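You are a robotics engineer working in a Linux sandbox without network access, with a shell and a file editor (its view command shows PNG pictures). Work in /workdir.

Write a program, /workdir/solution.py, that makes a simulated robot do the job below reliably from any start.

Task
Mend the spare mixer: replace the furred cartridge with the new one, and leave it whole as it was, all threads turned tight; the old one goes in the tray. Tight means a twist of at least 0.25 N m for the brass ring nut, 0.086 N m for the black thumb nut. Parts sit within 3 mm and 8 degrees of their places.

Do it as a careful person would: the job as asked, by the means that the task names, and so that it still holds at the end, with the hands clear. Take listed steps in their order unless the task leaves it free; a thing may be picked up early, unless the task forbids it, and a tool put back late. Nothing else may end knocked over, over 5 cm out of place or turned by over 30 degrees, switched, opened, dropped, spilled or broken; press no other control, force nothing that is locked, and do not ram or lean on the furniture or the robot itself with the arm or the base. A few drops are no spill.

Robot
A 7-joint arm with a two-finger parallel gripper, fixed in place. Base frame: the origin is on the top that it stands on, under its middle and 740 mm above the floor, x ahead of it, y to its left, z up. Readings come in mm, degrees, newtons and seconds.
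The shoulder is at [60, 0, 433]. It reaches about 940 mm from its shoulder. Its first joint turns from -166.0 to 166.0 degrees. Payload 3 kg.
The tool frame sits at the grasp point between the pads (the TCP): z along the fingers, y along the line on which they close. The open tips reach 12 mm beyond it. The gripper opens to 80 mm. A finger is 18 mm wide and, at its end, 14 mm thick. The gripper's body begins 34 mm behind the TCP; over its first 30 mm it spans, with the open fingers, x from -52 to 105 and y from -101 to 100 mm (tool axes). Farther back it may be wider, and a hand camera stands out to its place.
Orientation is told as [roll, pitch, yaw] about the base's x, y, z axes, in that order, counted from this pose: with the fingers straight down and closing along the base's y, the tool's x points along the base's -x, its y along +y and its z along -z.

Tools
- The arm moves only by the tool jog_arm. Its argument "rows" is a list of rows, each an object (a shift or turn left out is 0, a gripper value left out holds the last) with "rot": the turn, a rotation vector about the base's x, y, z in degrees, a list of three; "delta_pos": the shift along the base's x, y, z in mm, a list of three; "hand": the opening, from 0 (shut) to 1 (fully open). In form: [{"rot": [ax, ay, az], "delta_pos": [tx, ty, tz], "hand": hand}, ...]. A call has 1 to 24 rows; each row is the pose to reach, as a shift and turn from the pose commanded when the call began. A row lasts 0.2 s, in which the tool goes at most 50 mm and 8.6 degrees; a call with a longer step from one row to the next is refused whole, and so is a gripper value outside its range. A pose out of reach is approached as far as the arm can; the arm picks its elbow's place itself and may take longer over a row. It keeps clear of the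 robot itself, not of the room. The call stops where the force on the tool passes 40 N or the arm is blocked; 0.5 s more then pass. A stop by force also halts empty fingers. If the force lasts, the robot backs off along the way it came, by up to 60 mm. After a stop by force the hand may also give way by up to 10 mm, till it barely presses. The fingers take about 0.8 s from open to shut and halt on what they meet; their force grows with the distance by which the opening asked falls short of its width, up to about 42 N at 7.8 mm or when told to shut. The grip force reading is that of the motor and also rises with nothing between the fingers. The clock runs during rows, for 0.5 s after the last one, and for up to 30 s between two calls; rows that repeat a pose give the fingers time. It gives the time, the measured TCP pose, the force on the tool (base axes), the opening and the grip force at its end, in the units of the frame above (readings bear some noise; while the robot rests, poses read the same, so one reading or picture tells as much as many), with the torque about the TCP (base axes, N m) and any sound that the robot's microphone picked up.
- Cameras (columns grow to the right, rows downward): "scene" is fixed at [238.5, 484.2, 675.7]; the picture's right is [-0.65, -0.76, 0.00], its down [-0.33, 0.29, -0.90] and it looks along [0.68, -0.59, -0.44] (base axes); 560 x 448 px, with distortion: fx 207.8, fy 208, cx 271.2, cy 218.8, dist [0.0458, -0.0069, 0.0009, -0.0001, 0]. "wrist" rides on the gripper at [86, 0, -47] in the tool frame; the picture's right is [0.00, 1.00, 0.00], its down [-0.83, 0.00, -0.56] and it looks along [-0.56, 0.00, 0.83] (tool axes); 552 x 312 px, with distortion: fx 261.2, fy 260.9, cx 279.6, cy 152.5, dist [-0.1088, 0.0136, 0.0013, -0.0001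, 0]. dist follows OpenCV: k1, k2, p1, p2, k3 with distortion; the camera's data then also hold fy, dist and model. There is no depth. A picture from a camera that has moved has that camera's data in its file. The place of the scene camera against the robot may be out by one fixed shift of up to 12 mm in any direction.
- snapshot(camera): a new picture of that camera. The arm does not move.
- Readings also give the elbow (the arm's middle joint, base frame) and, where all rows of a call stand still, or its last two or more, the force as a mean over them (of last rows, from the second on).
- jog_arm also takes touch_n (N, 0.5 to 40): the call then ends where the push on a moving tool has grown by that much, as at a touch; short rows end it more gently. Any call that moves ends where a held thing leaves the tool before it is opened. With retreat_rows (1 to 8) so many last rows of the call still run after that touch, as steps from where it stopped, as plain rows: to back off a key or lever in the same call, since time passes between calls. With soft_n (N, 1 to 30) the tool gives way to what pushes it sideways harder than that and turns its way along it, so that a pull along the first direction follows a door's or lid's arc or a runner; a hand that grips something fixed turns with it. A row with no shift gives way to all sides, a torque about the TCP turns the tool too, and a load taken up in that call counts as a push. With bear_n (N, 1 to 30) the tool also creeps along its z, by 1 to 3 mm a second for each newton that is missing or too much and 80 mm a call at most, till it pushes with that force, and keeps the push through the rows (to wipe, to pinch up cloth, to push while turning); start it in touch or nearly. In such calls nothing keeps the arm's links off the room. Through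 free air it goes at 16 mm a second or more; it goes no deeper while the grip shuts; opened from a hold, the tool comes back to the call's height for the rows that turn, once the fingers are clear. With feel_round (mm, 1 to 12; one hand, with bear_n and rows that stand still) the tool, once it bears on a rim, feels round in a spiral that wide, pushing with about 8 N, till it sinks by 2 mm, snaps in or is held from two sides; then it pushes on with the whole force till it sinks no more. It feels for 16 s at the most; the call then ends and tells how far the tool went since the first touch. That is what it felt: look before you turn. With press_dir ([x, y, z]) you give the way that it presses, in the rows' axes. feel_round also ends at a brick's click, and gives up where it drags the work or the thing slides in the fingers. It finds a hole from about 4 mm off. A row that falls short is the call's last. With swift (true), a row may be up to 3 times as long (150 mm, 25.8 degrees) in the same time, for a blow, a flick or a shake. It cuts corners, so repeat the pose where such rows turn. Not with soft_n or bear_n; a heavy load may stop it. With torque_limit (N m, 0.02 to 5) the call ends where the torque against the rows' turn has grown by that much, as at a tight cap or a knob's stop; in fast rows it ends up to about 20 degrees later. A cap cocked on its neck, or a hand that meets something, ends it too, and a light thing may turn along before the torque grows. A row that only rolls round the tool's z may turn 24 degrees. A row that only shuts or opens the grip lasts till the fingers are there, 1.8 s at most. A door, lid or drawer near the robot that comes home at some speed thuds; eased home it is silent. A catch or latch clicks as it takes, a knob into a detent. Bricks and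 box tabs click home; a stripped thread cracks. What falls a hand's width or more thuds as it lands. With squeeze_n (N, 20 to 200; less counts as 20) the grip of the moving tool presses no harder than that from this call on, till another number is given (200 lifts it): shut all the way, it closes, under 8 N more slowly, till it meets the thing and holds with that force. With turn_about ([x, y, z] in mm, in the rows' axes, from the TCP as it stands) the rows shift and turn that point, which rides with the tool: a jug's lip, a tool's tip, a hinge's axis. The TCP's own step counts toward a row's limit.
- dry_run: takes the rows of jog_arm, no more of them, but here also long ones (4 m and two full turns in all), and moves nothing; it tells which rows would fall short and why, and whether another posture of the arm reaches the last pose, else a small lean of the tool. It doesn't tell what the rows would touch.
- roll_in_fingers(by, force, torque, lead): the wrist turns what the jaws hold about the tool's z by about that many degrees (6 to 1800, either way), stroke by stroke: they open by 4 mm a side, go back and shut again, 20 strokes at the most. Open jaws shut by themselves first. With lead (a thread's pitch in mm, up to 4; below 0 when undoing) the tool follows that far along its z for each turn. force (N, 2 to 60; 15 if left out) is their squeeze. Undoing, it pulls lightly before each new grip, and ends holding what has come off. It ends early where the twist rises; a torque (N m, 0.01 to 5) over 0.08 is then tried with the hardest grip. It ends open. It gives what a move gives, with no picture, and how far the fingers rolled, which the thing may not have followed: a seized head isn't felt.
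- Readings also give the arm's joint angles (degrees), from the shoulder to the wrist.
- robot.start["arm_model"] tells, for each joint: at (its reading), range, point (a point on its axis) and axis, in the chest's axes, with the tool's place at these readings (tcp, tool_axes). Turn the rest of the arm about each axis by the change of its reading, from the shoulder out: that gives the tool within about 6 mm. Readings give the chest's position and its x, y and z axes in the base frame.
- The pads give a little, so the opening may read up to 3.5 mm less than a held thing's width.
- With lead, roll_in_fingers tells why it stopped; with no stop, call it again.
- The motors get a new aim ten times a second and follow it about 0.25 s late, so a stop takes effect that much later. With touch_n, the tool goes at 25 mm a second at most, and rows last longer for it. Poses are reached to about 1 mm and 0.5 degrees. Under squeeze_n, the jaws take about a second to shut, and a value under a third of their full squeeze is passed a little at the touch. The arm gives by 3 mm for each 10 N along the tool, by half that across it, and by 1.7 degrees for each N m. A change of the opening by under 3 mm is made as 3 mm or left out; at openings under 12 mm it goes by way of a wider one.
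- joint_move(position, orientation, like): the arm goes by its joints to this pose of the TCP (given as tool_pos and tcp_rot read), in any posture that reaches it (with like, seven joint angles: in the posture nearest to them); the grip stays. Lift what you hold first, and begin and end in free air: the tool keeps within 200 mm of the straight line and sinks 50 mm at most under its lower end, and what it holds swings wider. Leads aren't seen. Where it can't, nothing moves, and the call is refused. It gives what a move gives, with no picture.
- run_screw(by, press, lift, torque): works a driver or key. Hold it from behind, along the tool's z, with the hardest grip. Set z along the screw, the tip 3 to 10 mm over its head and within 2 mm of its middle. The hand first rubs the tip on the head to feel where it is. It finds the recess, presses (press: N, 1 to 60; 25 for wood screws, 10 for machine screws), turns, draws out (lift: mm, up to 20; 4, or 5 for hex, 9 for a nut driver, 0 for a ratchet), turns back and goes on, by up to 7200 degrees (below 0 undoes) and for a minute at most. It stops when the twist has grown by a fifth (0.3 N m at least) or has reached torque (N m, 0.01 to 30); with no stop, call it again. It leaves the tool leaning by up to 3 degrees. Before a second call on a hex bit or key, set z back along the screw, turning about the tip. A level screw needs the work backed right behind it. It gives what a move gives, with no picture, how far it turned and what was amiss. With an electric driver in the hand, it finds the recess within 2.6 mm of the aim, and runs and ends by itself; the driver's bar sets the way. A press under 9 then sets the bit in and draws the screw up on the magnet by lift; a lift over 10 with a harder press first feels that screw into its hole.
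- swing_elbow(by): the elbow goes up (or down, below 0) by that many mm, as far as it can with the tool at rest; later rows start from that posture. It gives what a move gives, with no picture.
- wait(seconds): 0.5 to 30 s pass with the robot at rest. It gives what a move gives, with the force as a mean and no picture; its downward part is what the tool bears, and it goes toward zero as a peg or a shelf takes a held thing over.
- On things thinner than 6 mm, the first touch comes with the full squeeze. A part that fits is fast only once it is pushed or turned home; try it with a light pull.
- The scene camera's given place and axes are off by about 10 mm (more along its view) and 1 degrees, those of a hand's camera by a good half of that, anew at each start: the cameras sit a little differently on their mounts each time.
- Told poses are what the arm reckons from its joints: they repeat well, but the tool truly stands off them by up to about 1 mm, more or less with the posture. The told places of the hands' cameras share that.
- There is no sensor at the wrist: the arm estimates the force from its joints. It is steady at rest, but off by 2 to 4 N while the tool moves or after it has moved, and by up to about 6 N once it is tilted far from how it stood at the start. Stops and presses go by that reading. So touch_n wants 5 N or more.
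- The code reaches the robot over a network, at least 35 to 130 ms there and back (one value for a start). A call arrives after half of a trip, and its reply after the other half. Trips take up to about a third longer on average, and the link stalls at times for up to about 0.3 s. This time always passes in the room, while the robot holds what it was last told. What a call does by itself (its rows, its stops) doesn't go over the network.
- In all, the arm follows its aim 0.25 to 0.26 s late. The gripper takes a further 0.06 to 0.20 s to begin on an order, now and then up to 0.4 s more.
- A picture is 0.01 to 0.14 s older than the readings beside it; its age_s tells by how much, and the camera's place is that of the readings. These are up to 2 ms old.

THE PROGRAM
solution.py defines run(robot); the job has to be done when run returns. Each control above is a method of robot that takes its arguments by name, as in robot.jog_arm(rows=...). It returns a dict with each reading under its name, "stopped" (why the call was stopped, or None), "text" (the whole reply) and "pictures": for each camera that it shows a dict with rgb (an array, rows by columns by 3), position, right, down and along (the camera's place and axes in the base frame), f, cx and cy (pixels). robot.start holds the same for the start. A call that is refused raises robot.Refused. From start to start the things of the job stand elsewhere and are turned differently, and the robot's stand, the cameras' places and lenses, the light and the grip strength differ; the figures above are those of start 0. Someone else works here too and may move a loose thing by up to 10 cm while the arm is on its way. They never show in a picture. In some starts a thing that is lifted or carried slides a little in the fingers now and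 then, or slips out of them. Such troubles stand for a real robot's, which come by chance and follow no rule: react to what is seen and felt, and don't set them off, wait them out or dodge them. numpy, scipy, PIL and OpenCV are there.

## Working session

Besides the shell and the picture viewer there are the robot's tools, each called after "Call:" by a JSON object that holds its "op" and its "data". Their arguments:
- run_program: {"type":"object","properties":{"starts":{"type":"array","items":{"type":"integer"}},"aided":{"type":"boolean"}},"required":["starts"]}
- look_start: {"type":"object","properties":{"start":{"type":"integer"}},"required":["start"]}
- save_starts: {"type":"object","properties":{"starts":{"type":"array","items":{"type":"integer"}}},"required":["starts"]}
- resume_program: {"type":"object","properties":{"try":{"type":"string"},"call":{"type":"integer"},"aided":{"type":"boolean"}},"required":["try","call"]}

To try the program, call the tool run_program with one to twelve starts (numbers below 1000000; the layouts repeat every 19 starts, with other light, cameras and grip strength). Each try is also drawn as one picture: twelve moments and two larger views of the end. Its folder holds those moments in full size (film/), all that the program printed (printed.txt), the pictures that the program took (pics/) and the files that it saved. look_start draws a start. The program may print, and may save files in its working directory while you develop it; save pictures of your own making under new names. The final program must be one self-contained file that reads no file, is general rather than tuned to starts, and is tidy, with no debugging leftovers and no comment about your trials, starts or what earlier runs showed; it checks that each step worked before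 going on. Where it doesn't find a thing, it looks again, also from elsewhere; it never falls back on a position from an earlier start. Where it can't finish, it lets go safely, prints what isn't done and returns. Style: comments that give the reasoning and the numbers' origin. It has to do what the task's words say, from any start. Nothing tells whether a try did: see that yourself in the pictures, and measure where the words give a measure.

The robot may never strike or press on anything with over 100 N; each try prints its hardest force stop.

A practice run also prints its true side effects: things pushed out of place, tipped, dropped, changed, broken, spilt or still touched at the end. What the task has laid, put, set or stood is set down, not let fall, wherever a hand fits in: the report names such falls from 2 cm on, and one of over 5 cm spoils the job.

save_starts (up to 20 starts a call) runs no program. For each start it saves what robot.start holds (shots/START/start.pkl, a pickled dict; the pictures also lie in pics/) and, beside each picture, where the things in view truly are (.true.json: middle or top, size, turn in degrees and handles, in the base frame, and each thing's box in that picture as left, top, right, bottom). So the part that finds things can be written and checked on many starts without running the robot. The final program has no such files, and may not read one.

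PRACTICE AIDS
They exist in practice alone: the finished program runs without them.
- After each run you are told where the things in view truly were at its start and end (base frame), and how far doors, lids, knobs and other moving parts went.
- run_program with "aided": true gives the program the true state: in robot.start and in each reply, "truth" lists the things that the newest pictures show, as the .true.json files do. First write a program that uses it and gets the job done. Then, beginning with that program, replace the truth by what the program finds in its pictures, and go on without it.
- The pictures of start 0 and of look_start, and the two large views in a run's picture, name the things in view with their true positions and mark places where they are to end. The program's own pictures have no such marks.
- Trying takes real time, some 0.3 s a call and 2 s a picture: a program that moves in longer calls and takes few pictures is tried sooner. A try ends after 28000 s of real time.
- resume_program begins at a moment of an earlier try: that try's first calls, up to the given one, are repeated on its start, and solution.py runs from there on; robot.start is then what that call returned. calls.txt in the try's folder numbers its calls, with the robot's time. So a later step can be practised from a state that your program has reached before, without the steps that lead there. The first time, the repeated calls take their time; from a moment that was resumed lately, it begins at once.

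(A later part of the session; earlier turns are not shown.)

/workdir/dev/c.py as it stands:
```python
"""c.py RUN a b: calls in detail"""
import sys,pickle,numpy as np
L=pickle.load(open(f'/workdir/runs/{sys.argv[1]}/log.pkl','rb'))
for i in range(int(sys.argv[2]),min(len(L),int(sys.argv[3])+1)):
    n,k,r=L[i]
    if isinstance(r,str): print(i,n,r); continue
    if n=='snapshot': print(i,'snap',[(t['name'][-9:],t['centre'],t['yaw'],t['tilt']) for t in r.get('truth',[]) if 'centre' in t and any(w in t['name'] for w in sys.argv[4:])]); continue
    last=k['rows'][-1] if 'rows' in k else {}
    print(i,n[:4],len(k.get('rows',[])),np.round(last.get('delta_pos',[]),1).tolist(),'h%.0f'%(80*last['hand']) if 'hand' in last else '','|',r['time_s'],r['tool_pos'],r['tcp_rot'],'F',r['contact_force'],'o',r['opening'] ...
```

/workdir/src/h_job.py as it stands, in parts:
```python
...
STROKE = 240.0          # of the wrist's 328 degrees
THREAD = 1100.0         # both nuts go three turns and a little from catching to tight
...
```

```bash
cd /workdir && python dev/c.py 025_start118 260 306 "ring nut" | cut -c1-230; python dev/c.py 025_start122 242 290 "ring nut" | cut -c1-230
```

```text
260 jog_ 1 [0.0, 0.0, 10.8]  | 437.7 [239.6, 369.6, 220.7] [0.3, -0.1, -130.8] F [0.5, -0.6, -1.9] o 46.4 36.8  
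261 snap [(' ring nut', [240.0, 369.0, 209.0], -179.0, 0)]
262 snap [(' ring nut', [240.0, 369.0, 208.0], -179.0, 0)]
263 jog_ 6 [0.0, 0.0, -20.0]  | 440.1 [239.7, 369.9, 200.9] [-0.2, -0.1, -130.8] F [0.2, -0.1, -0.1] o 46.4 36.9  
264 jog_ 24 [0.0, 0.0, -47.6]  | 445.4 [239.5, 370.1, 153.0] [-0.2, 0.0, -130.8] F [-0.8, 0.6, 1.2] o 46.4 36.7  
265 jog_ 6 [0.0, 0.0, -11.9]  | 447.4 [239.9, 370.1, 142.1] [-0.2, 0.0, -130.8] F [-0.3, 0.6, 1.5] o 46.4 37.1  row 6: the force on the tool changed 
266 jog_ 13 [0.0, 0.0, -1.0]  | 450.6 [239.6, 369.8, 141.0] [0.1, 0.2, -10.3] F [-0.3, -0.3, 0.8] o 46.4 36.6  
267 jog_ 2 [0.0, 0.0, 2.9]  | 451.6 [239.6, 369.8, 141.1] [0.1, 0.2, -10.8] F [0.8, 1.6, -9.4] o 46.4 36.5  
268 jog_ 1 [0.0, 0.0, -2.9]  | 452.3 [239.6, 369.8, 141.0] [0.1, 0.2, -10.8] F [-0.6, -1.3, 0.7] o 46.4 36.5  
269 jog_ 1 [0.0, 0.0, 0.0] h58 | 453.3 [239.6, 369.9, 141.0] [0.1, 0.2, -10.8] F [-0.5, -0.3, 1.5] o 57.6 0.0  
270 jog_ 1 [-0.5, -0.3, 0.1]  | 454.0 [239.6, 369.8, 141.0] [0.1, 0.2, -10.8] F [-0.5, -0.3, 1.5] o 57.6 0.0  
271 jog_ 11 [0.0, 0.0, 0.0]  | 456.8 [238.6, 369.9, 141.2] [0.3, 0.3, -130.3] F [-0.6, -1.3, -0.2] o 57.6 0.0  
272 jog_ 2 [0.0, 0.0, 0.0] h0 | 458.6 [239.3, 369.6, 141.2] [0.3, 0.2, -130.9] F [-0.7, -2.2, 0.2] o 46.4 37.4  
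273 jog_ 13 [0.0, 0.0, -0.5]  | 461.8 [240.3, 369.4, 140.9] [0.4, 0.0, -11.5] F [4.1, -2.3, 1.5] o 46.4 36.5  
274 jog_ 1 [0.0, 0.0, 0.0] h58 | 462.8 [238.8, 369.6, 140.9] [0.4, 0.0, -11.1] F [0.0, -2.5, 0.9] o 57.6 0.0  
275 jog_ 1 [0.0, -0.0, 0.5]  | 463.5 [238.9, 369.6, 140.9] [0.4, 0.0, -11.0] F [-0.1, -2.6, 0.9] o 57.6 0.0  
276 jog_ 11 [0.0, 0.0, 0.0]  | 466.4 [239.3, 369.9, 141.2] [0.2, 0.0, -130.8] F [0.3, -1.5, 1.0] o 57.6 0.1  
277 jog_ 2 [0.0, 0.0, 0.0] h0 | 467.7 [239.3, 369.2, 140.9] [0.2, 0.0, -130.8] F [0.5, -1.4, 1.3] o 46.4 37.2  
278 jog_ 13 [0.0, 0.0, -0.5]  | 470.9 [240.1, 369.4, 140.6] [0.3, -0.2, -11.1] F [3.3, -0.1, 0.1] o 46.4 36.5  
279 jog_ 1 [0.0, 0.0, 0.0] h58 | 472.3 [240.1, 369.5, 140.6] [0.3, -0.2, -11.2] F [-1.3, -0.5, 0.2] o 57.6 0.1  
280 jog_ 1 [0.1, -0.0, 0.5]  | 473.0 [239.4, 369.4, 141.3] [0.3, -0.2, -10.7] F [-0.3, -0.5, -0.4] o 57.6 0.1  
281 jog_ 11 [0.0, 0.0, 0.0]  | 475.8 [239.2, 369.8, 141.5] [0.2, 0.1, -130.5] F [-0.3, -0.6, 1.0] o 57.6 0.1  
282 jog_ 2 [0.0, 0.0, 0.0] h0 | 477.4 [239.3, 369.5, 141.3] [0.3, 0.1, -130.8] F [-0.6, -0.5, 1.8] o 46.4 37.4  
283 jog_ 13 [0.0, 0.0, -0.5]  | 480.6 [239.9, 369.7, 140.7] [0.3, -0.1, -11.2] F [4.0, 0.5, -0.2] o 46.4 37.1  
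284 jog_ 1 [0.0, 0.0, 0.0] h58 | 482.0 [239.9, 369.8, 140.7] [0.3, -0.1, -11.5] F [-1.3, 0.1, 0.2] o 57.2 0.1  
285 jog_ 1 [0.1, -0.0, 0.5]  | 482.8 [238.5, 369.3, 141.6] [0.3, -0.1, -10.9] F [0.0, 0.1, -0.4] o 57.2 0.0  
286 jog_ 11 [0.0, 0.0, 0.0]  | 485.6 [239.6, 369.7, 141.1] [0.1, 0.3, -130.5] F [-0.4, -2.0, 1.1] o 57.2 0.0  
287 jog_ 2 [0.0, 0.0, 0.0] h0 | 487.4 [239.7, 369.7, 141.1] [0.0, 0.3, -130.9] F [0.3, -2.9, 0.4] o 46.4 37.1  
288 jog_ 13 [0.0, 0.0, -0.5]  | 490.6 [239.8, 369.6, 140.4] [0.1, 0.1, -10.0] F [3.4, 0.4, 0.1] o 46.4 36.6  
289 jog_ 1 [0.0, 0.0, 0.0] h58 | 491.6 [239.7, 369.6, 141.2] [0.2, 0.1, -11.0] F [1.0, 0.4, -0.1] o 57.2 0.0  
290 jog_ 1 [-0.0, 0.0, 0.5]  | 492.3 [239.8, 369.5, 141.2] [0.1, 0.1, -11.0] F [1.1, 0.4, -0.2] o 57.2 0.0  
291 jog_ 7 [0.0, 0.0, 0.0]  | 494.3 [239.3, 370.5, 140.9] [0.1, 0.1, 129.7] F [0.0, -2.2, -0.6] o 57.2 0.0  
292 jog_ 2 [0.0, 0.0, 0.0] h0 | 496.1 [239.3, 370.4, 140.9] [0.1, 0.0, 129.2] F [-0.5, -1.6, -0.6] o 46.1 36.6  
293 roll 0 []  | 508.8 [239.3, 370.8, 141.4] [0.6, 0.0, 117.8] F [-0.5, 0.2, 2.5] o 69.8 0.0  t the wrist rose to the torque asked 
294 jog_ 1 [0.0, 0.0, 0.0] h70 | 509.6 [239.3, 370.8, 141.4] [0.6, 0.0, 117.8] F [-0.6, 0.2, 2.5] o 69.8 0.0  
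295 jog_ 4 [0.5, 0.2, 50.0]  | 510.9 [239.5, 371.4, 192.0] [0.6, -0.1, 117.9] F [0.1, -0.5, 0.0] o 69.8 0.0  
296 jog_ 9 [-0.2, -1.3, 39.3] h80 | 513.3 [239.1, 369.8, 230.8] [0.1, 0.0, 150.2] F [-0.7, -0.1, 0.1] o 79.6 0.1  
297 join 0 []  | 515.1 [239.1, 369.8, 230.8] [0.1, 0.0, 150.1] F [-0.7, -0.1, 0.1] o 79.6 0.0  
298 jog_ 1 [0.0, 0.0, -5.7]  | 515.8 [239.4, 370.0, 225.2] [0.1, 0.0, 150.2] F [-0.3, -0.9, 0.3] o 79.6 0.1  
299 snap [(' ring nut', [240.0, 370.0, 125.0], 61.0, 0)]
300 snap [(' ring nut', [240.0, 370.0, 125.0], 61.0, 0)]
301 jog_ 16 [0.0, 0.0, 5.5] h80 | 519.8 [239.9, 369.4, 230.3] [0.0, 0.0, 45.0] F [0.1, -0.3, -0.6] o 79.6 0.0  
302 join 0 []  | 521.4 [239.9, 369.4, 230.3] [0.0, 0.1, 45.2] F [0.1, -0.4, -0.7] o 79.6 0.0  
303 jog_ 1 [0.0, 0.0, -5.5]  | 522.2 [239.9, 369.4, 225.5] [0.0, 0.0, 45.2] F [0.2, -1.5, 0.2] o 79.6 0.1  
304 snap [(' ring nut', [240.0, 370.0, 125.0], 61.0, 0)]
305 snap [(' ring nut', [240.0, 370.0, 125.0], 61.0, 0)]
306 jog_ 12 [60.1, 155.5, 0.0] h80 | 526.7 [299.4, 524.9, 224.5] [0.0, 0.3, 90.0] F [-0.9, 0.4, 1.0] o 79.6 0.1  
242 jog_ 1 [0.0, 0.0, 0.7]  | 406.1 [338.8, 419.6, 221.0] [0.3, -0.1, -138.7] F [1.7, -0.6, -1.7] o 46.4 38.0  
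243 snap [(' ring nut', [340.0, 420.0, 209.0], -145.0, 0)]
244 snap [(' ring nut', [340.0, 420.0, 209.0], -145.0, 0)]
245 jog_ 6 [0.0, 0.0, -20.0]  | 408.5 [338.7, 419.4, 200.9] [0.3, -0.1, -138.7] F [2.0, 0.5, -0.8] o 46.4 38.1  
246 jog_ 2 [0.1, -0.3, -0.1]  | 409.4 [338.8, 419.2, 200.8] [-0.2, 0.0, -138.7] F [1.5, 0.2, -1.0] o 46.4 37.8  
247 jog_ 24 [0.0, 0.0, -47.7]  | 414.8 [338.8, 418.6, 152.7] [-0.2, 0.0, -138.7] F [0.9, 0.2, 0.0] o 46.4 38.5  
248 jog_ 6 [0.0, 0.0, -11.9]  | 416.7 [339.0, 419.3, 142.0] [-0.2, 0.0, -138.7] F [0.3, 0.6, -0.1] o 46.2 38.0  row 6: the force on the tool changed 
249 jog_ 13 [0.0, 0.0, -1.0]  | 419.9 [339.1, 419.8, 141.2] [0.1, 0.2, -18.6] F [2.3, 4.3, -2.0] o 45.8 36.6  
250 jog_ 2 [0.0, 0.0, 3.2]  | 420.8 [339.0, 419.8, 141.2] [0.1, 0.2, -18.6] F [4.1, 6.3, -10.0] o 45.8 35.8  
251 jog_ 1 [0.0, 0.0, -3.2]  | 421.5 [339.0, 419.7, 141.2] [0.1, 0.2, -18.6] F [2.4, 4.4, -2.1] o 45.8 35.9  
252 jog_ 1 [0.0, 0.0, 0.0] h58 | 422.9 [339.0, 419.7, 141.1] [0.1, 0.2, -18.9] F [0.5, -0.4, -0.7] o 58.0 0.1  
253 jog_ 1 [0.4, 0.3, 0.2]  | 423.7 [339.6, 418.8, 141.2] [0.1, 0.2, -18.9] F [0.8, -0.6, -0.6] o 58.0 0.1  
254 jog_ 11 [0.0, 0.0, 0.0]  | 426.4 [339.2, 419.0, 141.6] [0.0, 0.2, -138.0] F [1.0, 0.1, -1.7] o 58.0 0.0  
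255 jog_ 2 [0.0, 0.0, 0.0] h0 | 428.1 [339.4, 419.7, 141.6] [0.0, 0.2, -138.6] F [0.3, 0.0, -1.6] o 46.0 38.9  
256 jog_ 13 [0.0, 0.0, -0.5]  | 431.3 [340.1, 419.5, 140.6] [0.0, 0.1, -19.0] F [4.3, 1.7, -0.9] o 46.0 38.7  
257 jog_ 1 [0.0, 0.0, 0.0] h58 | 432.3 [339.3, 418.7, 140.7] [0.0, 0.1, -18.7] F [1.0, 0.2, -0.8] o 58.0 0.0  
258 jog_ 1 [0.0, 0.0, 0.5]  | 433.0 [339.0, 419.0, 141.7] [0.0, 0.1, -18.6] F [0.8, 0.4, -1.2] o 58.0 0.1  
259 jog_ 11 [0.0, 0.0, 0.0]  | 436.1 [339.1, 419.8, 141.6] [-0.2, 0.1, -138.6] F [0.5, 1.3, 0.5] o 58.0 0.1  
260 jog_ 2 [0.0, 0.0, 0.0] h0 | 437.7 [339.2, 419.4, 141.5] [-0.2, 0.1, -138.7] F [1.0, 1.1, 0.5] o 46.2 39.3  
261 jog_ 13 [0.0, 0.0, -0.5]  | 440.8 [340.3, 419.1, 140.6] [0.0, 0.2, -18.8] F [4.6, 2.3, -0.3] o 46.2 39.2  
262 jog_ 1 [0.0, 0.0, 0.0] h58 | 441.8 [339.2, 418.7, 140.6] [0.0, 0.2, -18.8] F [1.8, -0.2, -0.7] o 57.2 0.1  
263 jog_ 1 [0.0, -0.0, 0.5]  | 442.5 [339.5, 418.6, 141.7] [0.0, 0.2, -18.8] F [1.9, 0.1, -1.1] o 57.2 0.1  
264 jog_ 11 [0.0, 0.0, 0.0]  | 445.3 [339.3, 419.0, 141.4] [0.2, 0.4, -138.3] F [1.5, 0.0, 0.1] o 57.2 0.0  
265 jog_ 2 [0.0, 0.0, 0.0] h0 | 447.1 [339.2, 419.5, 141.5] [0.0, 0.0, -138.5] F [1.4, -0.6, 0.7] o 45.8 38.7  
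266 jog_ 13 [0.0, 0.0, -0.5]  | 450.3 [339.7, 419.2, 140.5] [0.0, 0.2, -18.9] F [3.0, 1.2, 0.1] o 45.8 38.6  
267 jog_ 1 [0.0, 0.0, 0.0] h58 | 451.2 [339.0, 418.7, 140.7] [0.0, 0.2, -18.5] F [0.9, -0.3, 0.2] o 57.8 0.0  
268 jog_ 1 [-0.1, -0.1, 0.5]  | 451.9 [339.1, 418.7, 141.7] [0.0, 0.2, -18.4] F [0.9, -0.4, 0.2] o 57.8 0.1  
269 jog_ 11 [0.0, 0.0, 0.0]  | 454.7 [339.6, 418.7, 141.5] [0.0, 0.1, -138.3] F [1.1, -0.5, -0.5] o 57.8 0.0  
270 jog_ 2 [0.0, 0.0, 0.0] h0 | 456.3 [339.1, 419.0, 141.6] [0.0, 0.1, -138.6] F [0.0, -0.2, -0.5] o 45.2 38.7  
271 jog_ 13 [0.0, 0.0, -0.5]  | 460.1 [339.0, 419.5, 141.3] [-0.2, 0.0, -18.4] F [0.7, 1.5, -0.5] o 46.0 37.0  
272 jog_ 1 [0.0, 0.0, 0.0] h58 | 461.1 [339.3, 419.1, 141.2] [-0.2, 0.0, -18.8] F [1.5, -1.1, -0.4] o 58.0 0.1  
273 jog_ 1 [0.1, -0.0, 0.5]  | 461.8 [339.3, 419.2, 141.2] [-0.2, 0.0, -18.8] F [1.6, -1.1, -0.4] o 58.0 0.1  
274 jog_ 7 [0.0, 0.0, 0.0]  | 463.7 [338.7, 419.0, 142.0] [-0.2, 0.1, 121.8] F [1.4, -0.7, -0.4] o 58.0 0.1  
275 jog_ 2 [0.0, 0.0, 0.0] h0 | 465.4 [339.4, 419.5, 142.3] [-0.3, 0.0, 121.6] F [1.1, -0.6, 2.2] o 46.0 39.0  
276 roll 0 []  | 502.1 [339.5, 419.3, 142.7] [0.0, -0.3, -43.2] F [1.1, 0.1, 0.2] o 70.6 0.1  t the wrist rose to the torque asked 
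277 jog_ 1 [0.0, 0.0, 0.0] h71 | 502.8 [339.4, 419.3, 142.7] [0.0, -0.3, -43.2] F [1.3, 0.3, 0.2] o 70.6 0.1  
278 jog_ 4 [-0.2, 0.2, 50.0]  | 504.2 [339.0, 419.1, 192.2] [-0.1, -0.3, -43.2] F [0.4, 1.0, 0.0] o 70.6 0.1  
279 jog_ 16 [0.1, 0.0, 37.6] h80 | 507.9 [339.2, 419.3, 230.1] [-0.1, -0.2, 45.1] F [1.0, 0.4, -1.0] o 79.6 0.0  
280 join 0 []  | 509.9 [340.0, 419.5, 229.9] [0.2, 0.1, 45.1] F [0.2, 0.2, -0.9] o 79.6 0.0  
281 jog_ 1 [0.0, 0.0, -5.3]  | 510.6 [340.0, 419.6, 224.6] [0.2, 0.1, 45.1] F [0.4, 0.5, -0.9] o 79.6 0.1  
282 snap [(' ring nut', [340.0, 420.0, 125.0], -160.0, 0)]
283 snap [(' ring nut', [340.0, 420.0, 125.0], -160.0, 0)]
284 jog_ 16 [0.0, 0.0, 5.8] h80 | 514.6 [339.2, 419.6, 230.9] [0.1, 0.2, 150.4] F [1.1, 0.4, -0.1] o 79.6 0.0  
285 join 0 []  | 515.6 [339.4, 419.5, 231.1] [0.1, 0.1, 150.1] F [1.5, 0.3, -0.3] o 79.6 0.0  
286 jog_ 1 [0.0, 0.0, -5.8]  | 516.4 [339.5, 419.6, 225.1] [0.1, 0.2, 150.1] F [1.3, 0.3, -0.8] o 79.6 0.0  
287 snap [(' ring nut', [340.0, 420.0, 125.0], -160.0, 0)]
288 snap [(' ring nut', [340.0, 420.0, 125.0], -160.0, 0)]
289 jog_ 7 [-15.4, 170.1, 0.0] h80 | 520.0 [324.0, 590.6, 224.5] [0.3, 0.2, 150.1] F [0.9, -1.7, -0.9] o 79.6 0.1  
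290 jog_ 4 [0.0, 0.0, -138.0]  | 521.4 [324.5, 589.9, 86.9] [0.2, 0.1, 150.1] F [1.3, 0.2, -0.3] o 79.6 0.1  
```

```bash
cd /workdir && sed -n 288,296p runs/025_start118/calls.txt | cut -c1-200; cat dev/build.py dev/wrap.py; ls runs | tail -3
```

```text
288 490.6 s jog_arm
289 491.6 s jog_arm
290 492.3 s jog_arm
291 494.3 s jog_arm
292 496.1 s jog_arm
293 508.8 s roll_in_fingers
294 509.6 s jog_arm
295 510.9 s jog_arm
296 513.3 s jog_arm
"""build.py [final | RUN CALL]: src/*.py -> solution.py"""
import sys,glob,re
s=''.join(open(f).read() for f in sorted(glob.glob('/workdir/src/*.py')))
if sys.argv[1:]==['final']: s=re.sub(r'(?m)^ *trace\(.*\n','',s)
else:
    s+=open('/workdir/dev/wrap.py').read()
    if sys.argv[1:]==['fault']: s+='_FAULT=0.4\n'
    if len(sys.argv)==3: s+=f'_REPLAY=("/workdir/runs/{sys.argv[1]}/log.pkl",{sys.argv[2]})\n'
open('/workdir/solution.py','w').write(s); compile(s,'s','exec'); print(len(s.split('\n')),'lines')


# ===== dev wrapper =====
import pickle as _pk, traceback as _tb, time as _tm
_LOG=[]; _TR=[]; _REPLAY=None
def _fmt(a):
    if isinstance(a,(float,np.floating)): return f'{a:.2f}'
    if isinstance(a,np.ndarray): return '['+' '.join(f'{x:.1f}' if abs(x)>9 else f'{x:.2f}' for x in a.ravel())+']'
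    if isinstance(a,(list,tuple)): return '('+' '.join(map(_fmt,a))+')'
    if isinstance(a,str) and '\n' in a: return ' | '.join(l for l in a.split('\n') if not l.startswith(('elbow','chest','joint','time_s','tool_pos','tcp_rot','contact_force','opening','grip_force','mean force','stops so')))
    return str(a)
def trace(*a):
    t=next((r['time_s'] for _,_,r in _LOG[::-1] if isinstance(r,dict) and 'time_s' in r),0)
    _TR.append(f'{len(_LOG)-1} {t:.0f}s '+' '.join(map(_fmt,a)))
_FAULT=0; _DROPS=[]; _RNG=[]
def _inject(kw):
    import sys
    f=sys._getframe(3)
    if not _FAULT or f.f_code.co_name!='travel': return False
    arm=f.f_locals['arm']
    if not _RNG: _RNG.append(np.random.default_rng(int(_LOG[0][2]['pictures']['wrist']['rgb'].sum())))
    if not arm.holding or arm.holding in _DROPS or len(kw['rows'])<6 or _RNG[0].random()>_FAULT: return False
    _DROPS.append(arm.holding); k=int(_RNG[0].integers(0,len(kw['rows'])-2))
    kw['rows']=kw['rows'][:k+3]
    for row in kw['rows'][k:]: row['hand']=min(1,(arm.opening+8)/80)
    trace('INJECT',arm.holding.name); return True
class _Proxy:
    def __init__(s,robot,old=()):
        s._r=robot; s._old=list(old); s.Refused=robot.Refused
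        s.start=s._old[0][2] if old else robot.start; _LOG.append(('start',{},s.start))
    def __getattr__(s,name):
        def call(**kw):
            if len(_LOG)<len(s._old):
                n,k,r=s._old[len(_LOG)]; assert n==name,(len(_LOG),n,name)
                if n=='jog_arm':
                    d=np.abs(np.r_[k['rows'][-1]['delta_pos'],k['rows'][-1]['rot']]-np.r_[kw['rows'][-1]['delta_pos'],kw['rows'][-1]['rot']]).max()
                    if d>.5: trace('REPLAY DIFF',d)
                kw=k
            else:
                drop=name=='jog_arm' and _inject(kw)
                try: r=getattr(s._r,name)(**kw)
                except s.Refused as e: r=str(e)
                if drop: r['text']+='\nINJECTED: left the tool'
            _LOG.append((name,kw,r))
            if isinstance(r,str): trace('REFUSED',name,r); raise s.Refused(r)
            if r.get('heard') or (r.get('stopped') and 'touch_n' not in kw) or 'out of reach' in r['text']: trace('!!',name,r['text'])
            return r
        return call
_run=run
def run(robot):
    old=_pk.load(open(_REPLAY[0],'rb'))[:_REPLAY[1]+1] if _REPLAY else ()
    try: _run(_Proxy(robot,old))
    except Exception: e=_tb.format_exc(); _TR.append(e); print(e[-400:])
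    finally:
        trace('END cpu',_tm.process_time()); print(_TR[-1])
        open('trace.txt','w').write('\n'.join(_TR)+'\n'); _pk.dump(_LOG,open('log.pkl','wb'))
025_start126
025_start127
025_start128
```

```bash
cd /workdir && cat > solution.py <<'E'
def run(robot):
    def look(tag):
        r=robot.snapshot(camera="wrist")
        print(tag,[(t['name'],t['centre'],t['yaw']) for t in r['truth'] if 'ring' in t['name'] or t['name'].endswith('mixer')])
    r=robot.snapshot(camera="wrist"); print([t for t in r['truth'] if 'ring' in t['name']])
    for k in range(3):
        robot.jog_arm(rows=[{"hand":0}]*2)
        for j in range(4):
            r=robot.jog_arm(rows=[{"rot":[0,0,-5*i]} for i in range(1,5)])
            print(r['tcp_rot'][2],r['ft_torque'][2],r.get('heard'),end=' | ')
        look('after')
        robot.jog_arm(rows=[{"hand":0.75}]*2)
        robot.jog_arm(rows=[{"rot":[0,0,20*i]} for i in range(1,5)])
E
```

```text
(no output)
```

Call:
{"op": "resume_program", "data": {"try": "025_start118", "call": 294, "aided": true}}

```text
start 118: the program ran to its end; ended at 540 s after 25 calls; force stops 0; side effects: none; picture: runs/026_start118/film.png
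truly, at the start (base frame, mm): new cartridge middle [397.0, 558.0, 19.0], turned -89.0 degrees; chrome tap lever middle [240.0, 403.0, 161.0], turned 90.0 degrees; chrome collar middle [240.0, 370.0, 127.0], turned 90.0 degrees; black thumb nut middle [240.0, 370.0, 174.0], turned 90.0 degrees; tray top [240.0, 645.0, 14.0], turned 90.0 degrees; spare mixer middle [240.0, 401.0, 67.0], turned 90.0 degrees; tap parts board middle [240.0, 400.0, 5.0], turned 90.0 degrees; tray middle [240.0, 645.0, 24.0], turned 90.0 degrees; tap leaflet middle [-163.0, 448.0, 133.0], turned 95.0 degrees
truly, at the end (base frame, mm): new cartridge middle [240.0, 372.0, 135.0], turned 89.0 degrees; chrome tap lever middle [76.0, 633.0, 15.0], turned 90.0 degrees; brass ring nut middle [240.0, 370.0, 125.0], turned 61.0 degrees; chrome collar middle [300.0, 525.0, 24.0], turned 90.0 degrees; furred cartridge middle [239.0, 646.0, 54.0], turned 90.0 degrees; spare mixer middle [240.0, 401.0, 67.0], turned 90.0 degrees; tap parts board middle [240.0, 400.0, 5.0], turned 90.0 degrees; tray middle [240.0, 645.0, 24.0], turned 90.0 degrees; tap leaflet middle [-163.0, 448.0, 133.0], turned 95.0 degrees
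[{'name': 'brass ring nut', 'centre': [240.0, 370.0, 125.0], 'size': [47.0, 47.0, 16.0], 'yaw': 61.0, 'tilt': 0, 'foot_top_z': [117.0, 133.0]}]
98.4 0.04 None | 78.7 0.64 None | 59.0 0.73 None | 38.1 0.33 None | after [('brass ring nut', [240.0, 370.0, 125.0], 61.0), ('spare mixer', [240.0, 401.0, 67.0], 90.0)]
98.3 0.2 None | 78.9 0.47 None | 58.9 0.57 None | 38.5 0.25 None | after [('brass ring nut', [240.0, 370.0, 125.0], 61.0), ('spare mixer', [240.0, 401.0, 67.0], 90.0)]
98.2 0.2 None | 79.0 0.47 None | 59.1 0.57 None | 38.0 0.1 None | after [('brass ring nut', [240.0, 370.0, 125.0], 61.0), ('spare mixer', [240.0, 401.0, 67.0], 90.0)]
```

```bash
cd /workdir && python - <<'E'
import sys; sys.path.insert(0,'/workdir/dev'); from ed import ed
ed('h',"        for _ in range(int(THREAD / STROKE)):\n","        for _ in np.arange(0, THREAD, STROKE):      # it may have caught only at the end of that stroke\n")
E
cat src/f_bench.py
```

```text
# ----------------------------------------------------------------- the bench

# Measured in pictures of the hand: its flat body, the box and the camera at its sides, the flange, the wrist.
HAND = [Block((-22, -103, -105), (22, 103, -34)), Block((-53, -25, -95), (-22, 25, -44)),
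        Block((22, -28, -100), (110, 28, -36)), Block((-46, -103, -145), (46, 103, -100)),
        Block((-60, -60, -290), (60, 60, -145))]
HAND_CORNERS = np.vstack([block.corners for block in HAND])
# The robot's own foot plate, which juts out over the table, and its first link.
STAND = [Block((-190, -110, 0), (160, 232, 100)), Round((100, 95), (500, 95), pose=Pose(SHOULDER * X))]


class Bench:
    """What stands where, and how much room that leaves the hand."""

    CELL, HALF = 10, 600        # of the map of the table

    def __init__(self, mixer, views):
        self.board = mixer      # the mixer's frame as it was found; the mixer itself stands loose
        self.where = {MIXER: mixer}
        self.where.update({part: self.seat(part) for part in (OLD, RING_NUT, COLLAR, LEVER, THUMB_NUT)})
        self.cells = mixer.out(level_grid((0, 0), self.HALF, self.CELL, 0))
        table = self.map_table(views)
        self.fixed, self.fixed_points = [(STAND, Pose())], hull_points(STAND)
        leaflet = self.find_leaflet(views)
        if leaflet:
            sheet = (leaflet @ LEAFLET.pose).out(np.mgrid[-210:211:14, 0:309:14, -40:1:40].reshape(3, -1).T)
            self.fixed, self.fixed_points = self.fixed + [([LEAFLET], leaflet)], np.vstack([self.fixed_points, sheet])
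            table &= ~Block((-210, 0, -1), (210, 300, 1), pose=leaflet).holds(self.cells)
        self.to_edge = self.CELL * ndimage.distance_transform_edt(table)

    def map_table(self, views):
        """The cells that show wood or board. The closing bridges glare and what stands on them."""
        top = np.any([view.shows(self.cells, view.paint("wood") + view.paint("blue")) for view in views], axis=0)
        pieces = ndimage.label(ndimage.binary_opening(top, iterations=2))[0]
        top = pieces == np.argmax(np.bincount(pieces.ravel())[1:]) + 1
        return ndimage.binary_fill_holes(ndimage.binary_closing(top, np.ones((3, 15))))

    def find_leaflet(self, views):
        """The leaflet's pose, or None: where its slanted sheet covers most paper and least table in the pictures."""
        sheet = LEAFLET.pose.out(np.mgrid[-200:201:20, 10:297:40, 0:1].T[0])
        space = self.cells + sheet[:, :1, None] * Z
        rays = np.array([view.camera.p - space for view in views])
        paints = [view.paint("paper") - 2 * (view.paint("wood") + view.paint("blue")) - 0.1 for view in views]
        votes = [view.sees(space, self.fixed) * view.sample(view.project(space), cv2.blur(paint, (9, 9)))[..., 0]
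                 for view, paint in zip(views, paints)] / np.maximum(np.linalg.norm(rays, axis=-1), 200) ** 3
        guesses = []
        for yaw in range(0, 360, 3):
            facing = np.maximum(0, rays @ (turn(Z * (self.board.yaw + yaw)) @ LEAFLET.pose.R[:, 2]))
            steps = np.round(upright((0, 0, 0), yaw).out(sheet) / self.CELL).astype(int)
            match = sum(np.roll(level, (-y, -x), (0, 1))
                        for level, row in zip(np.sum(votes * facing, 0), steps) for x, y, _ in row)
            guesses.append((match.max(), upright(self.cells.reshape(-1, 3)[match.argmax()], self.board.yaw + yaw)))
        # Its print has edges too, on which a single fit may stick.
        starts = [max(guesses, key=first)[1] @ Pose((x, y, 0)) for x in range(-50, 51, 25) for y in (-15, 0, 15)]
        pose, score = max((fit_pose(views, [LEAFLET], start, (12, 8, 5, 3), (10, 10, 0.001), FLAT[1], self.things())
                           for start in starts), key=second)
        trace("leaflet", score, pose.p, pose.yaw)
        return pose if score > 0.4 else None

    @property
    def mixer(self):
        return self.where[MIXER]

    def seat(self, part):
        return self.mixer @ Pose(Z * part.seat)

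    def note(self, part, pose):
        """Keep a thing's pose. The parts on the mixer go along with it."""
        if part is MIXER:
            shift = pose @ self.mixer.inverse()
            self.where.update({rider: shift @ self.where[rider] for rider in filter(self.on_mixer, self.where)})
        self.where[part] = pose

    def on_mixer(self, part):
        """Whether a part is in its seat or somewhere along the stud above it."""
        pose = self.where[part]
        return apart(pose.p, self.mixer.p) < 15 and OLD.seat - 5 < pose.p[2] < entry(part) + 2

    def in_tray(self, part):
        return self.level(self.where[part].out(part.middle)) == self.where[TRAY].p[2] + TRAY_FLOOR

    def cell_of(self, points):
        cells = np.round((np.clip(self.board.into(points), -self.HALF, self.HALF) + self.HALF) / self.CELL).astype(int)
        return cells[..., 1], cells[..., 0]

    def inland(self, points):
        """How far these points are from the edge of the free table top."""
        return self.to_edge[self.cell_of(points)]

    def levels(self, points, but=None):
        """The height of what lies under these points; nan beyond the table."""
        levels = np.where(self.inland(points) > 0, 0.0, np.nan)
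        tops = [(BOARD, self.board, BOARD_TOP)]
        tops += [(part.shape[0], self.where[part], top) for part, top in ((MIXER, BODY[0].high[2]), (TRAY, TRAY_FLOOR))
                 if part in self.where and part is not but]
        for block, pose, top in tops:
            local = pose.into(points)
            levels[np.all(((local > block.low) & (local < block.high))[:, :2], 1)] = pose.p[2] + top
        return levels

    def level(self, point, but=None):
        return self.levels(np.array([point]), but)[0]

    def ground(self, view, but):
        """For each pixel, the height of the bare ground that it should show; -1 on known things and beyond the table."""
        pixels = np.indices(view.size).T.reshape(-1, 2)
        ground = np.full(len(pixels), -1.0)
        things = self.things(but) + [([BOARD], self.board)]
        for level in np.unique(np.nan_to_num(self.levels(self.cells.reshape(-1, 3), but))):
            points = view.on_level(pixels, level)
            there = self.levels(points, but) == level
            there[there] = view.sees(points[there], things)
            ground[there] = level
        return ground.reshape(view.size[::-1])

    def over_ground(self, points):
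        return np.min(points[:, 2] - np.nan_to_num(self.levels(points)))

    def under_hand(self, aim):
        return self.over_ground(pose_of(aim).out(HAND_CORNERS))

    def under_fingers(self, aim, opening):
        tips = [(x, side * (opening / 2 + y), z)
                for x, y, z, side in itertools.product((-9, -3, 3, 9), (0, 9, 18), (4, 12), (-1, 1))]
        return self.over_ground(pose_of(aim).out(tips))

    def things(self, but=None):
        """The (solids, pose) that may hide a part or be taken for it. A coloured part may lie on a small grey one."""
        return self.fixed + [(part.solids, pose) for part, pose in self.where.items() if part is not but
                             and (but in GREY or part not in GREY or self.on_mixer(part))]

    def obstacles(self, but=None):
        return np.vstack([self.fixed_points] + [pose.out(part.points) for part, pose in self.where.items()
                                                if part is not but])

    def hazards(self):
        """The obstacles, and the room over the mixer's neck, where a lost part may have stuck."""
        return np.vstack([self.obstacles(), *(self.mixer.out(circle(27) + z * Z) for z in range(125, 206, 10))])

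    def blocks(self, part, shift):
        """Whether a part would run into something as it slides by this shift."""
        points = self.where[part].out(part.middle + 0.85 * (part.points - part.middle))
        points = points + np.linspace(0 * shift, shift, 8)[1:, None]
        things = [(other.solids, pose) for other, pose in self.where.items() if other is not part]
        return any(solid.holds(pose.into(points)).any()
                   for solids, pose in self.fixed + things + [([BOARD], self.board)] for solid in solids)

    def props_up(self, part, pose):
        """Whether a ledge or another thing is near enough for a part at this pose to lean on it."""
        points = pose.out(part.points)
        return np.ptp(self.levels(points, part)) != 0 or cdist(points, self.obstacles(part)).min() < 10

    def carrying_way(self, part, start, goal):
        """Corners of the way on which a fall does least harm: over bare table, and far from its edge."""
        tops, obstacles = np.zeros(self.to_edge.shape), self.obstacles(part)
        np.maximum.at(tops, self.cell_of(obstacles), obstacles[:, 2])
        tops = ndimage.gaussian_filter(ndimage.maximum_filter(tops, 2 * round(part.radius / self.CELL) + 3), 1)
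        harm = 1 + tops / 6 + np.maximum(0, 180 - self.to_edge) / 25
        corners = np.vstack([at_height(start, 0), at_height(goal, 0), self.cells[40:84:4, 32:96:4].reshape(-1, 3)])
        legs = np.linspace(corners[:, None], corners, 40)
        costs = harm[self.cell_of(legs)].mean(0) * np.linalg.norm(legs[-1] - legs[0], axis=-1) + 20
        onward, way = dijkstra(costs, indices=1, return_predecessors=True)[1], [0]
        while way[-1] != 1:
            way.append(onward[way[-1]])
        return corners[way]

    @staticmethod
    def gap(aim, obstacles, opening, load=()):
        """The least gap between the obstacles and the hand with its fingers and the blocks of its load."""
        tool = pose_of(aim)
        near = tool.into(obstacles[np.sum((obstacles - tool.out(-100 * Z)) ** 2, 1) < 230 ** 2])
        return min(block.distance(near) for block in (*HAND, *finger_solids(opening), *load))

    def room(self, aim, *others):
        """That gap, or the one under the hand's body if it is less."""
        return min(self.under_hand(aim), self.gap(aim, *others))
```

```bash
cd /workdir && sed -n 1,270p src/g_hand.py
```

```text
# ------------------------------------------------------------------ handling

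GAP = 20.0          # kept to anything else on the way; a part may slide 10 mm down in the fingers
PLAY = 16.0         # by which the fingers open wider than a part
CLEAR = 215.0       # a height of the TCP at which the empty hand passes over the mixer
NUDGES = 70, 45, 24 # lengths of a push; the longest takes a part from the middle of the plinth over its side
TRIES = 6
SURE = 0.42         # of a likeness: a thing in view gives 0.55 or more, a wrong fit about 0.3


class Handler:
    """Finds loose things, takes them up and puts them down."""

    def __init__(self, robot):
        self.robot = robot
        self.arm = Arm(robot)
        self.bench = None
        self.camera = None      # a view of the hand camera, for working out what others would show
        self.held = None        # the held part's pose in the tool frame
        self.missed = None      # the thing that wasn't where it should be

    # ---- looking

    def look_down(self, point, yaw, height=450):
        """A picture from high over a point. Leaning by 34 degrees points the camera straight down."""
        arm, outward = self.arm, towards(heading(point - SHOULDER))
        point = SHOULDER + np.clip(apart(point, SHOULDER), 350, 650) * outward
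        aim = aim_at(at_height(point, height) + 45 * towards(yaw), easiest(yaw, point), 34 * towards(yaw + 90))
        arm.go(raised(arm.aim, max(0, min(330, height) - arm.aim[2])))
        arm.go(aim, rest=1, opening=WIDE)
        return arm.look()

    def look_round(self, points, turns):
        """Pictures from these points with the wrist at these angles from its middle."""
        views = []
        for point, angle in zip(points, turns):
            self.arm.go(aim_at(point, easy_yaw(point) + angle), rest=1)
            self.arm.straighten(lambda aim: aim[2] - CLEAR + GAP)
            views.append(self.arm.look())
        return views

    def survey(self):
        """Find the mixer, the true place of the hand camera, the table's extent and what stands on it."""
        arm, pictures = self.arm, self.robot.start["pictures"]
        wide = [View(pictures["scene"]), View(pictures["wrist"], arm.pose, opening=arm.opening)]
        for bearing in heading(arm.pose.p - SHOULDER) + np.array([0, -40, 40, 0]):
            board = find_board(wide)
            if board:
                across = min((board.yaw - 90, board.yaw + 90), key=lambda yaw: abs(wrap(yaw - easy_yaw(board.p))))
                views = [self.look_down(board.p, across)]
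                wide += views
                board = find_board(views)
            if board:
                arm.grey = views[0].grey = board_grey(views[0], board)
                views += self.look_round(board.out([(x, 0, 300) for x in (-70, 0, 70)]), (120, 0, -120))
                mixer, score = find_mixer(views, board)
                if score > 0.55:
                    views += self.look_round([mixer.out(Z * CLEAR)] * 3, (-120, 0, 120))
                    mixer, _ = calibrate(views, mixer, [BOARD] + WHOLE, (5, 3, 2, 2))
                    arm.mount, self.camera, self.bench = views[0].mount, views[0], Bench(mixer, views)
                    trace("survey", mixer.p, mixer.yaw, score, arm.mount.p)
                    for part in (TRAY, NEW):
                        self.bench.note(part, (self.sight(part, views[0]) or [self.locate(part)])[0])
                    return
            wide.append(self.look_down(SHOULDER + 480 * towards(bearing), bearing + 90))
        raise Trouble("the mixer is nowhere to be seen")

    def sight(self, part, view):
        """The part's likeliest poses in one picture, if there are any."""
        found = search(view, part, self.bench.ground(view, part), self.bench.things(part))
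        trace("sight", part.name, [(f[0], f[1].p, f[1].tilt) for f in found[:3]])
        return [pose for like, pose in found[:3] if like > SURE]

    def look_at(self, part, point, sides):
        """A near picture of a point of a part, from a side that isn't yet in sides; None if there is no such."""
        bench, view = self.bench, copy.copy(self.camera)
        obstacles, others = bench.hazards(), bench.things(part)
        options = []
        for angle, height, back, aside in itertools.product(range(-135, 136, 45), (110, 150, 200, 260),
                                                            (10, 60, 120, 200, -40), (0, -70, 70, -140, 140)):
            yaw = easy_yaw(point) + angle
            aim = aim_at(upright(point, yaw).out([-back, aside, height]), yaw)
            ray = pose_of(aim).out(view.mount.p) - point
            if all(abs(wrap(heading(ray) - side)) > 55 for side in sides):
                options.append((height + abs(back - 10) + abs(aside) + abs(yaw - self.arm.aim[5]) / 10, aim))
        best, choice = np.inf, None
        for cost, aim in itertools.takewhile(lambda option: option[0] < best, sorted(options, key=first)):
            view.tool = pose_of(aim)
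            if view.sees(point + circle(part.span)).all():
                cost += 600 * np.mean(~view.sees(point + circle(part.radius), others))
                if cost < best and bench.room(aim, obstacles, WIDE) > GAP and self.reaches(aim):
                    best, choice = cost, aim
        if choice is None:
            return None
        sides.append(heading(pose_of(choice).out(view.mount.p) - point))
        self.travel(choice, WIDE)
        return self.arm.look()

    def examine(self, part, point):
        """The pose of a part near this point on which near pictures from two sides agree, or None."""
        views, guesses, sides = [], [], []
        others = self.bench.things(part)

        def likes(pose):
            return np.array([likeness(view, part, fit_pose([view], part.shape, pose, (2, 2), others=others)[0], others)
                             for view in views])

        while len(sides) < (4 if views else 2):
            view = self.look_at(part, point, sides)
            if not view:
                return None
            guesses += [guess for guess in self.sight(part, view) if apart(guess.p, point) < 200]
            if not guesses:
                continue
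            views.append(view)
            pose = max((fit_pose(views, part.shape, guess, (10, 7, 5, 3, 2, 2), (5, 5, 5), (3, 3, 6), others)[0]
                        for guess in guesses), key=lambda fit: likes(fit).sum())
            if len(views) > 1:
                pose = best_attitude(views, part, pose, others)
                pose = turn_to_handle(views, pose, others) if part is LEVER else pose
            point, pose = pose.out(part.middle), self.grounded(part, pose, views)
            sure = np.sum(likes(pose) > SURE) >= 2
            trace("examine", part.name, likes(pose), pose.p, pose.tilt, pose.yaw)
            if LUG in part.solids and pose.tilt < 45:
                pose = turn_to_lug(views, pose)
            if part is THUMB_NUT:
                pose = turn_to_hole(views, pose, others) or (pose if len(sides) == 4 else None)
            if sure and pose:
                return pose
        return None

    def grounded(self, part, pose, views):
        """The nearest pose that rests squarely on the ground, unless the pictures speak against it."""
        others, middle, hinge = self.bench.things(part), pose.out(part.middle), np.cross(pose.R[:, 2], Z)
        square = turn(hinge * ((pose.tilt + 45) % 90 - 45) / max(np.linalg.norm(hinge), 1e-9)) @ pose.R
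        rest = part.resting(square, at_height(middle, np.nan_to_num(self.bench.level(middle, part))))
        rest, score = fit_pose(views, part.shape, rest, (4, 2, 2), *FLAT, others)
        _, free = fit_pose(views, part.shape, pose, (2,), *FLAT, others)
        needed = max(0.5, free - 0.2) if part is LEVER or self.bench.props_up(part, pose) else SURE
        trace("ground", score, free, needed, pose.tilt)
        return rest if score > min(free, needed) and not sunk_in(part, rest, others) else pose

    def locate(self, part):
        """Find a thing: first near its last known place, then from over the whole bench."""
        bench = self.bench
        last = bench.where[part].out(part.middle) if part in bench.where else bench.board.p
        # The hand can't go low while it isn't known where the mixer is.
        pose = None if part is MIXER else self.examine(part, at_height(last, np.nan_to_num(bench.level(last, part)) + 15))
        corners = bench.board.out([(-110, -110, 0), (190, -110, 0), (190, 110, 0), (-110, 110, 0)])
        for spot, height in ((last, 300), *((corner, 320) for corner in corners), (bench.board.p, 450)):
            if pose:
                break
            with contextlib.suppress(Setback):
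                guesses = self.sight(part, self.look_down(spot, easy_yaw(spot), height))
                while guesses and not pose:
                    bench.note(part, guesses[0])
                    pose = self.examine(part, guesses[0].out(part.middle))
                    guesses = [guess for guess in guesses if apart(guess.p, guesses[0].p) > 50]
        if not pose:
            raise Trouble(f"the {part.name} is nowhere to be seen")
        bench.note(part, pose)
        return pose

    def confirm(self, part):
        """Check in a picture from here that a thing is where it should be. Gives its exact pose."""
        arm, bench, view = self.arm, self.bench, self.arm.look()
        others = bench.things(part) + ([(arm.holding.solids, arm.pose @ self.held)] if arm.holding else [])
        pose = bench.where[part]
        if np.abs(arm.aim[3:5]).max() < 5 and pose.tilt < 5:
            pose, score = fit_pose([view], part.shape, pose, (6, 4, 2, 2), *FLAT, others)
        else:   # a flat view or an unsure height leave it open how far off the thing is
            pose, score = fit_pose([view], part.shape, pose, (6, 4, 2, 2), (3, 3, 0.1), (1, 1, 1), others, view.camera.R)
            pose = Pose(at_height(pose.p, bench.where[part].p[2]), bench.where[part].R)
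        trace("confirm", part.name, score, painted(view, part, pose), pose.p - bench.where[part].p, wrap(pose.yaw - bench.where[part].yaw))
        if score < SURE:
            self.missed = part
            raise Setback(f"the {part.name} isn't where it was")
        return pose

    def check_hold(self):
        """See how the part sits in the fingers. Tells whether it has at most slid straight down.

        From this close the picture is about 1 mm off, and more along its line of sight, so
        small changes and those that don't make for a clearly better fit are not believed.
        """
        part, view = self.arm.holding, self.arm.look()
        pose, axes = view.tool @ self.held, view.tool.R
        if view.sees(pose.out(part.bulk)).mean() < 0.3:     # held crosswise, it is behind the fingers
            return True
        slid, score = max((fit_pose([view], part.shape, Pose(-Z * slide) @ pose, (6, 4, 2, 2), (0.02, 0.02, 2),
                                    (0.02, 0.02, 0.5)) for slide in range(-9, 28, 3)), key=second)
        swings = range(-12, 13, 12) if score > 0.6 else range(-84, 85, 12)
        free, best = max((fit_pose([view], part.shape, view.tool @ Pose(Z * slide, turn(Y * swing)) @ self.held,
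                                   (8, 5, 3, 2), (3, 0.3, 3), (0.5, 5, 0.5), axes=axes)
                          for slide in (0, 5, 10) for swing in swings), key=second)
        shift = free.out(part.middle) - pose.out(part.middle)
        askew = best > score + 0.12 and (np.hypot(*shift[:2]) > 2.5 or (pose.inverse() @ free).tilt > 5)
        trace("hold", part.name, score, slid.p[2] - pose.p[2], "free", best, axes.T @ shift, (pose.inverse() @ free).tilt, askew)
        if max(score, best) < SURE:
            return False
        if askew or abs(slid.p[2] - pose.p[2]) > 1.8:
            self.held = view.tool.inverse() @ (free if askew else slid)
        return not askew

    # ---- getting about

    def load(self):
        """Boxes round the held part's solids, in the tool frame."""
        part = self.arm.holding
        corners = [solid.edges(1e3 * X, 5)[0] for solid in part.solids] if part else []
        return [Block(points.min(0), points.max(0), pose=self.held) for points in corners]

    @staticmethod
    def hang(aim, load):
        """How far the fingertips or their load reach below the TCP."""
        return max([12] + [-np.min(block.corners @ pose_of(aim).R[2]) for block in load])

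    def reaches(self, aim):
        """Whether the arm gets there with its wrist, which is about 70 mm round, well clear."""
        if any(apart(aim, bar) < 40 and abs(aim[5] - bar[5]) < 45 for bar in self.arm.barred):
            return False
        wrists = [(self.arm.joints.posture(stop) or (None, np.zeros(3)))[1] for stop in (aim, backed(aim, 55))]
        return all(wrist[2] > 130 and np.linalg.norm(self.bench.obstacles() - wrist, axis=1).min() > 90
                   for wrist in wrists)

    def route(self, aim, opening):
        """Aims from over the hand to over this one. A load is kept as low as it can be, so that it can't fall far."""
        arm, load = self.arm, self.load()
        obstacles = self.bench.obstacles(arm.holding) if load else self.bench.hazards()
        points = self.bench.carrying_way(arm.holding, arm.aim, aim) if load else np.array([arm.aim, aim])
        done = np.cumsum([0] + [apart(a, b) + 1e-6 for a, b in zip(points, points[1:])])
        # The hand turns on the middle of the way. Turning far while it leans would wind the wrist to its stops.
        stages, hands = done[-1] * np.array([0, 0.3, 0.7, 1]), np.array([arm.aim, arm.aim, aim, aim])
        hands[1:3, 3:5] *= abs(aim[5] - arm.aim[5]) <= 45
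        marks = np.union1d(done, stages)
        corners = np.column_stack([np.interp(marks, done, values) for values in points.T[:2]]
                                  + [np.interp(marks, stages, values) for values in hands.T[2:]])
        way = [arm.aim]
        for a, b in zip(corners, corners[1:]):
            steps = max(apart(a, b) / (20 if load else 35), np.linalg.norm((a - b)[3:]) / 7.4)
            way += list(np.linspace(a, b, int(np.ceil(steps)) + 1)[1:])
        way = np.array(way)
        for stop in way:
            floor = max((min if load else max)(arm.aim[2], aim[2]), BOARD_TOP + GAP + self.hang(stop, load))
            stop[2] = max(floor, 400)
            while stop[2] > floor and (room := self.bench.room(stop, obstacles, opening, load)) > GAP:
                stop[2] = max(floor, stop[2] - np.clip(room - GAP, 5, 50))
        way[:, 2] = np.minimum(np.maximum.accumulate(way[:, 2]), np.maximum.accumulate(way[::-1, 2])[::-1])
        return list(way)

    def room_here(self, aim):
        """The least gap round the hand and its load as they are, if they were at this aim."""
        arm, load = self.arm, self.load()
        return min(aim[2] - self.hang(aim, load) - BOARD_TOP,
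                   self.bench.room(aim, self.bench.obstacles(arm.holding), arm.opening, load))

    def travel(self, aim, opening=None):
        arm = self.arm
        for _ in range(2):
            way = [arm.aim] + self.route(aim, max(arm.opening, opening or 0))
            if arm.follow([stop for a, b in zip(way, way[1:]) for stop in stops(a, b, 36)], opening):
                arm.straighten(self.room_here)
                if abs(arm.aim[2] - aim[2]) < 0.1 or arm.go(aim):
                    return
            blocked = arm.reply["stopped"]
            arm.unwind()
            if blocked:
                break
```

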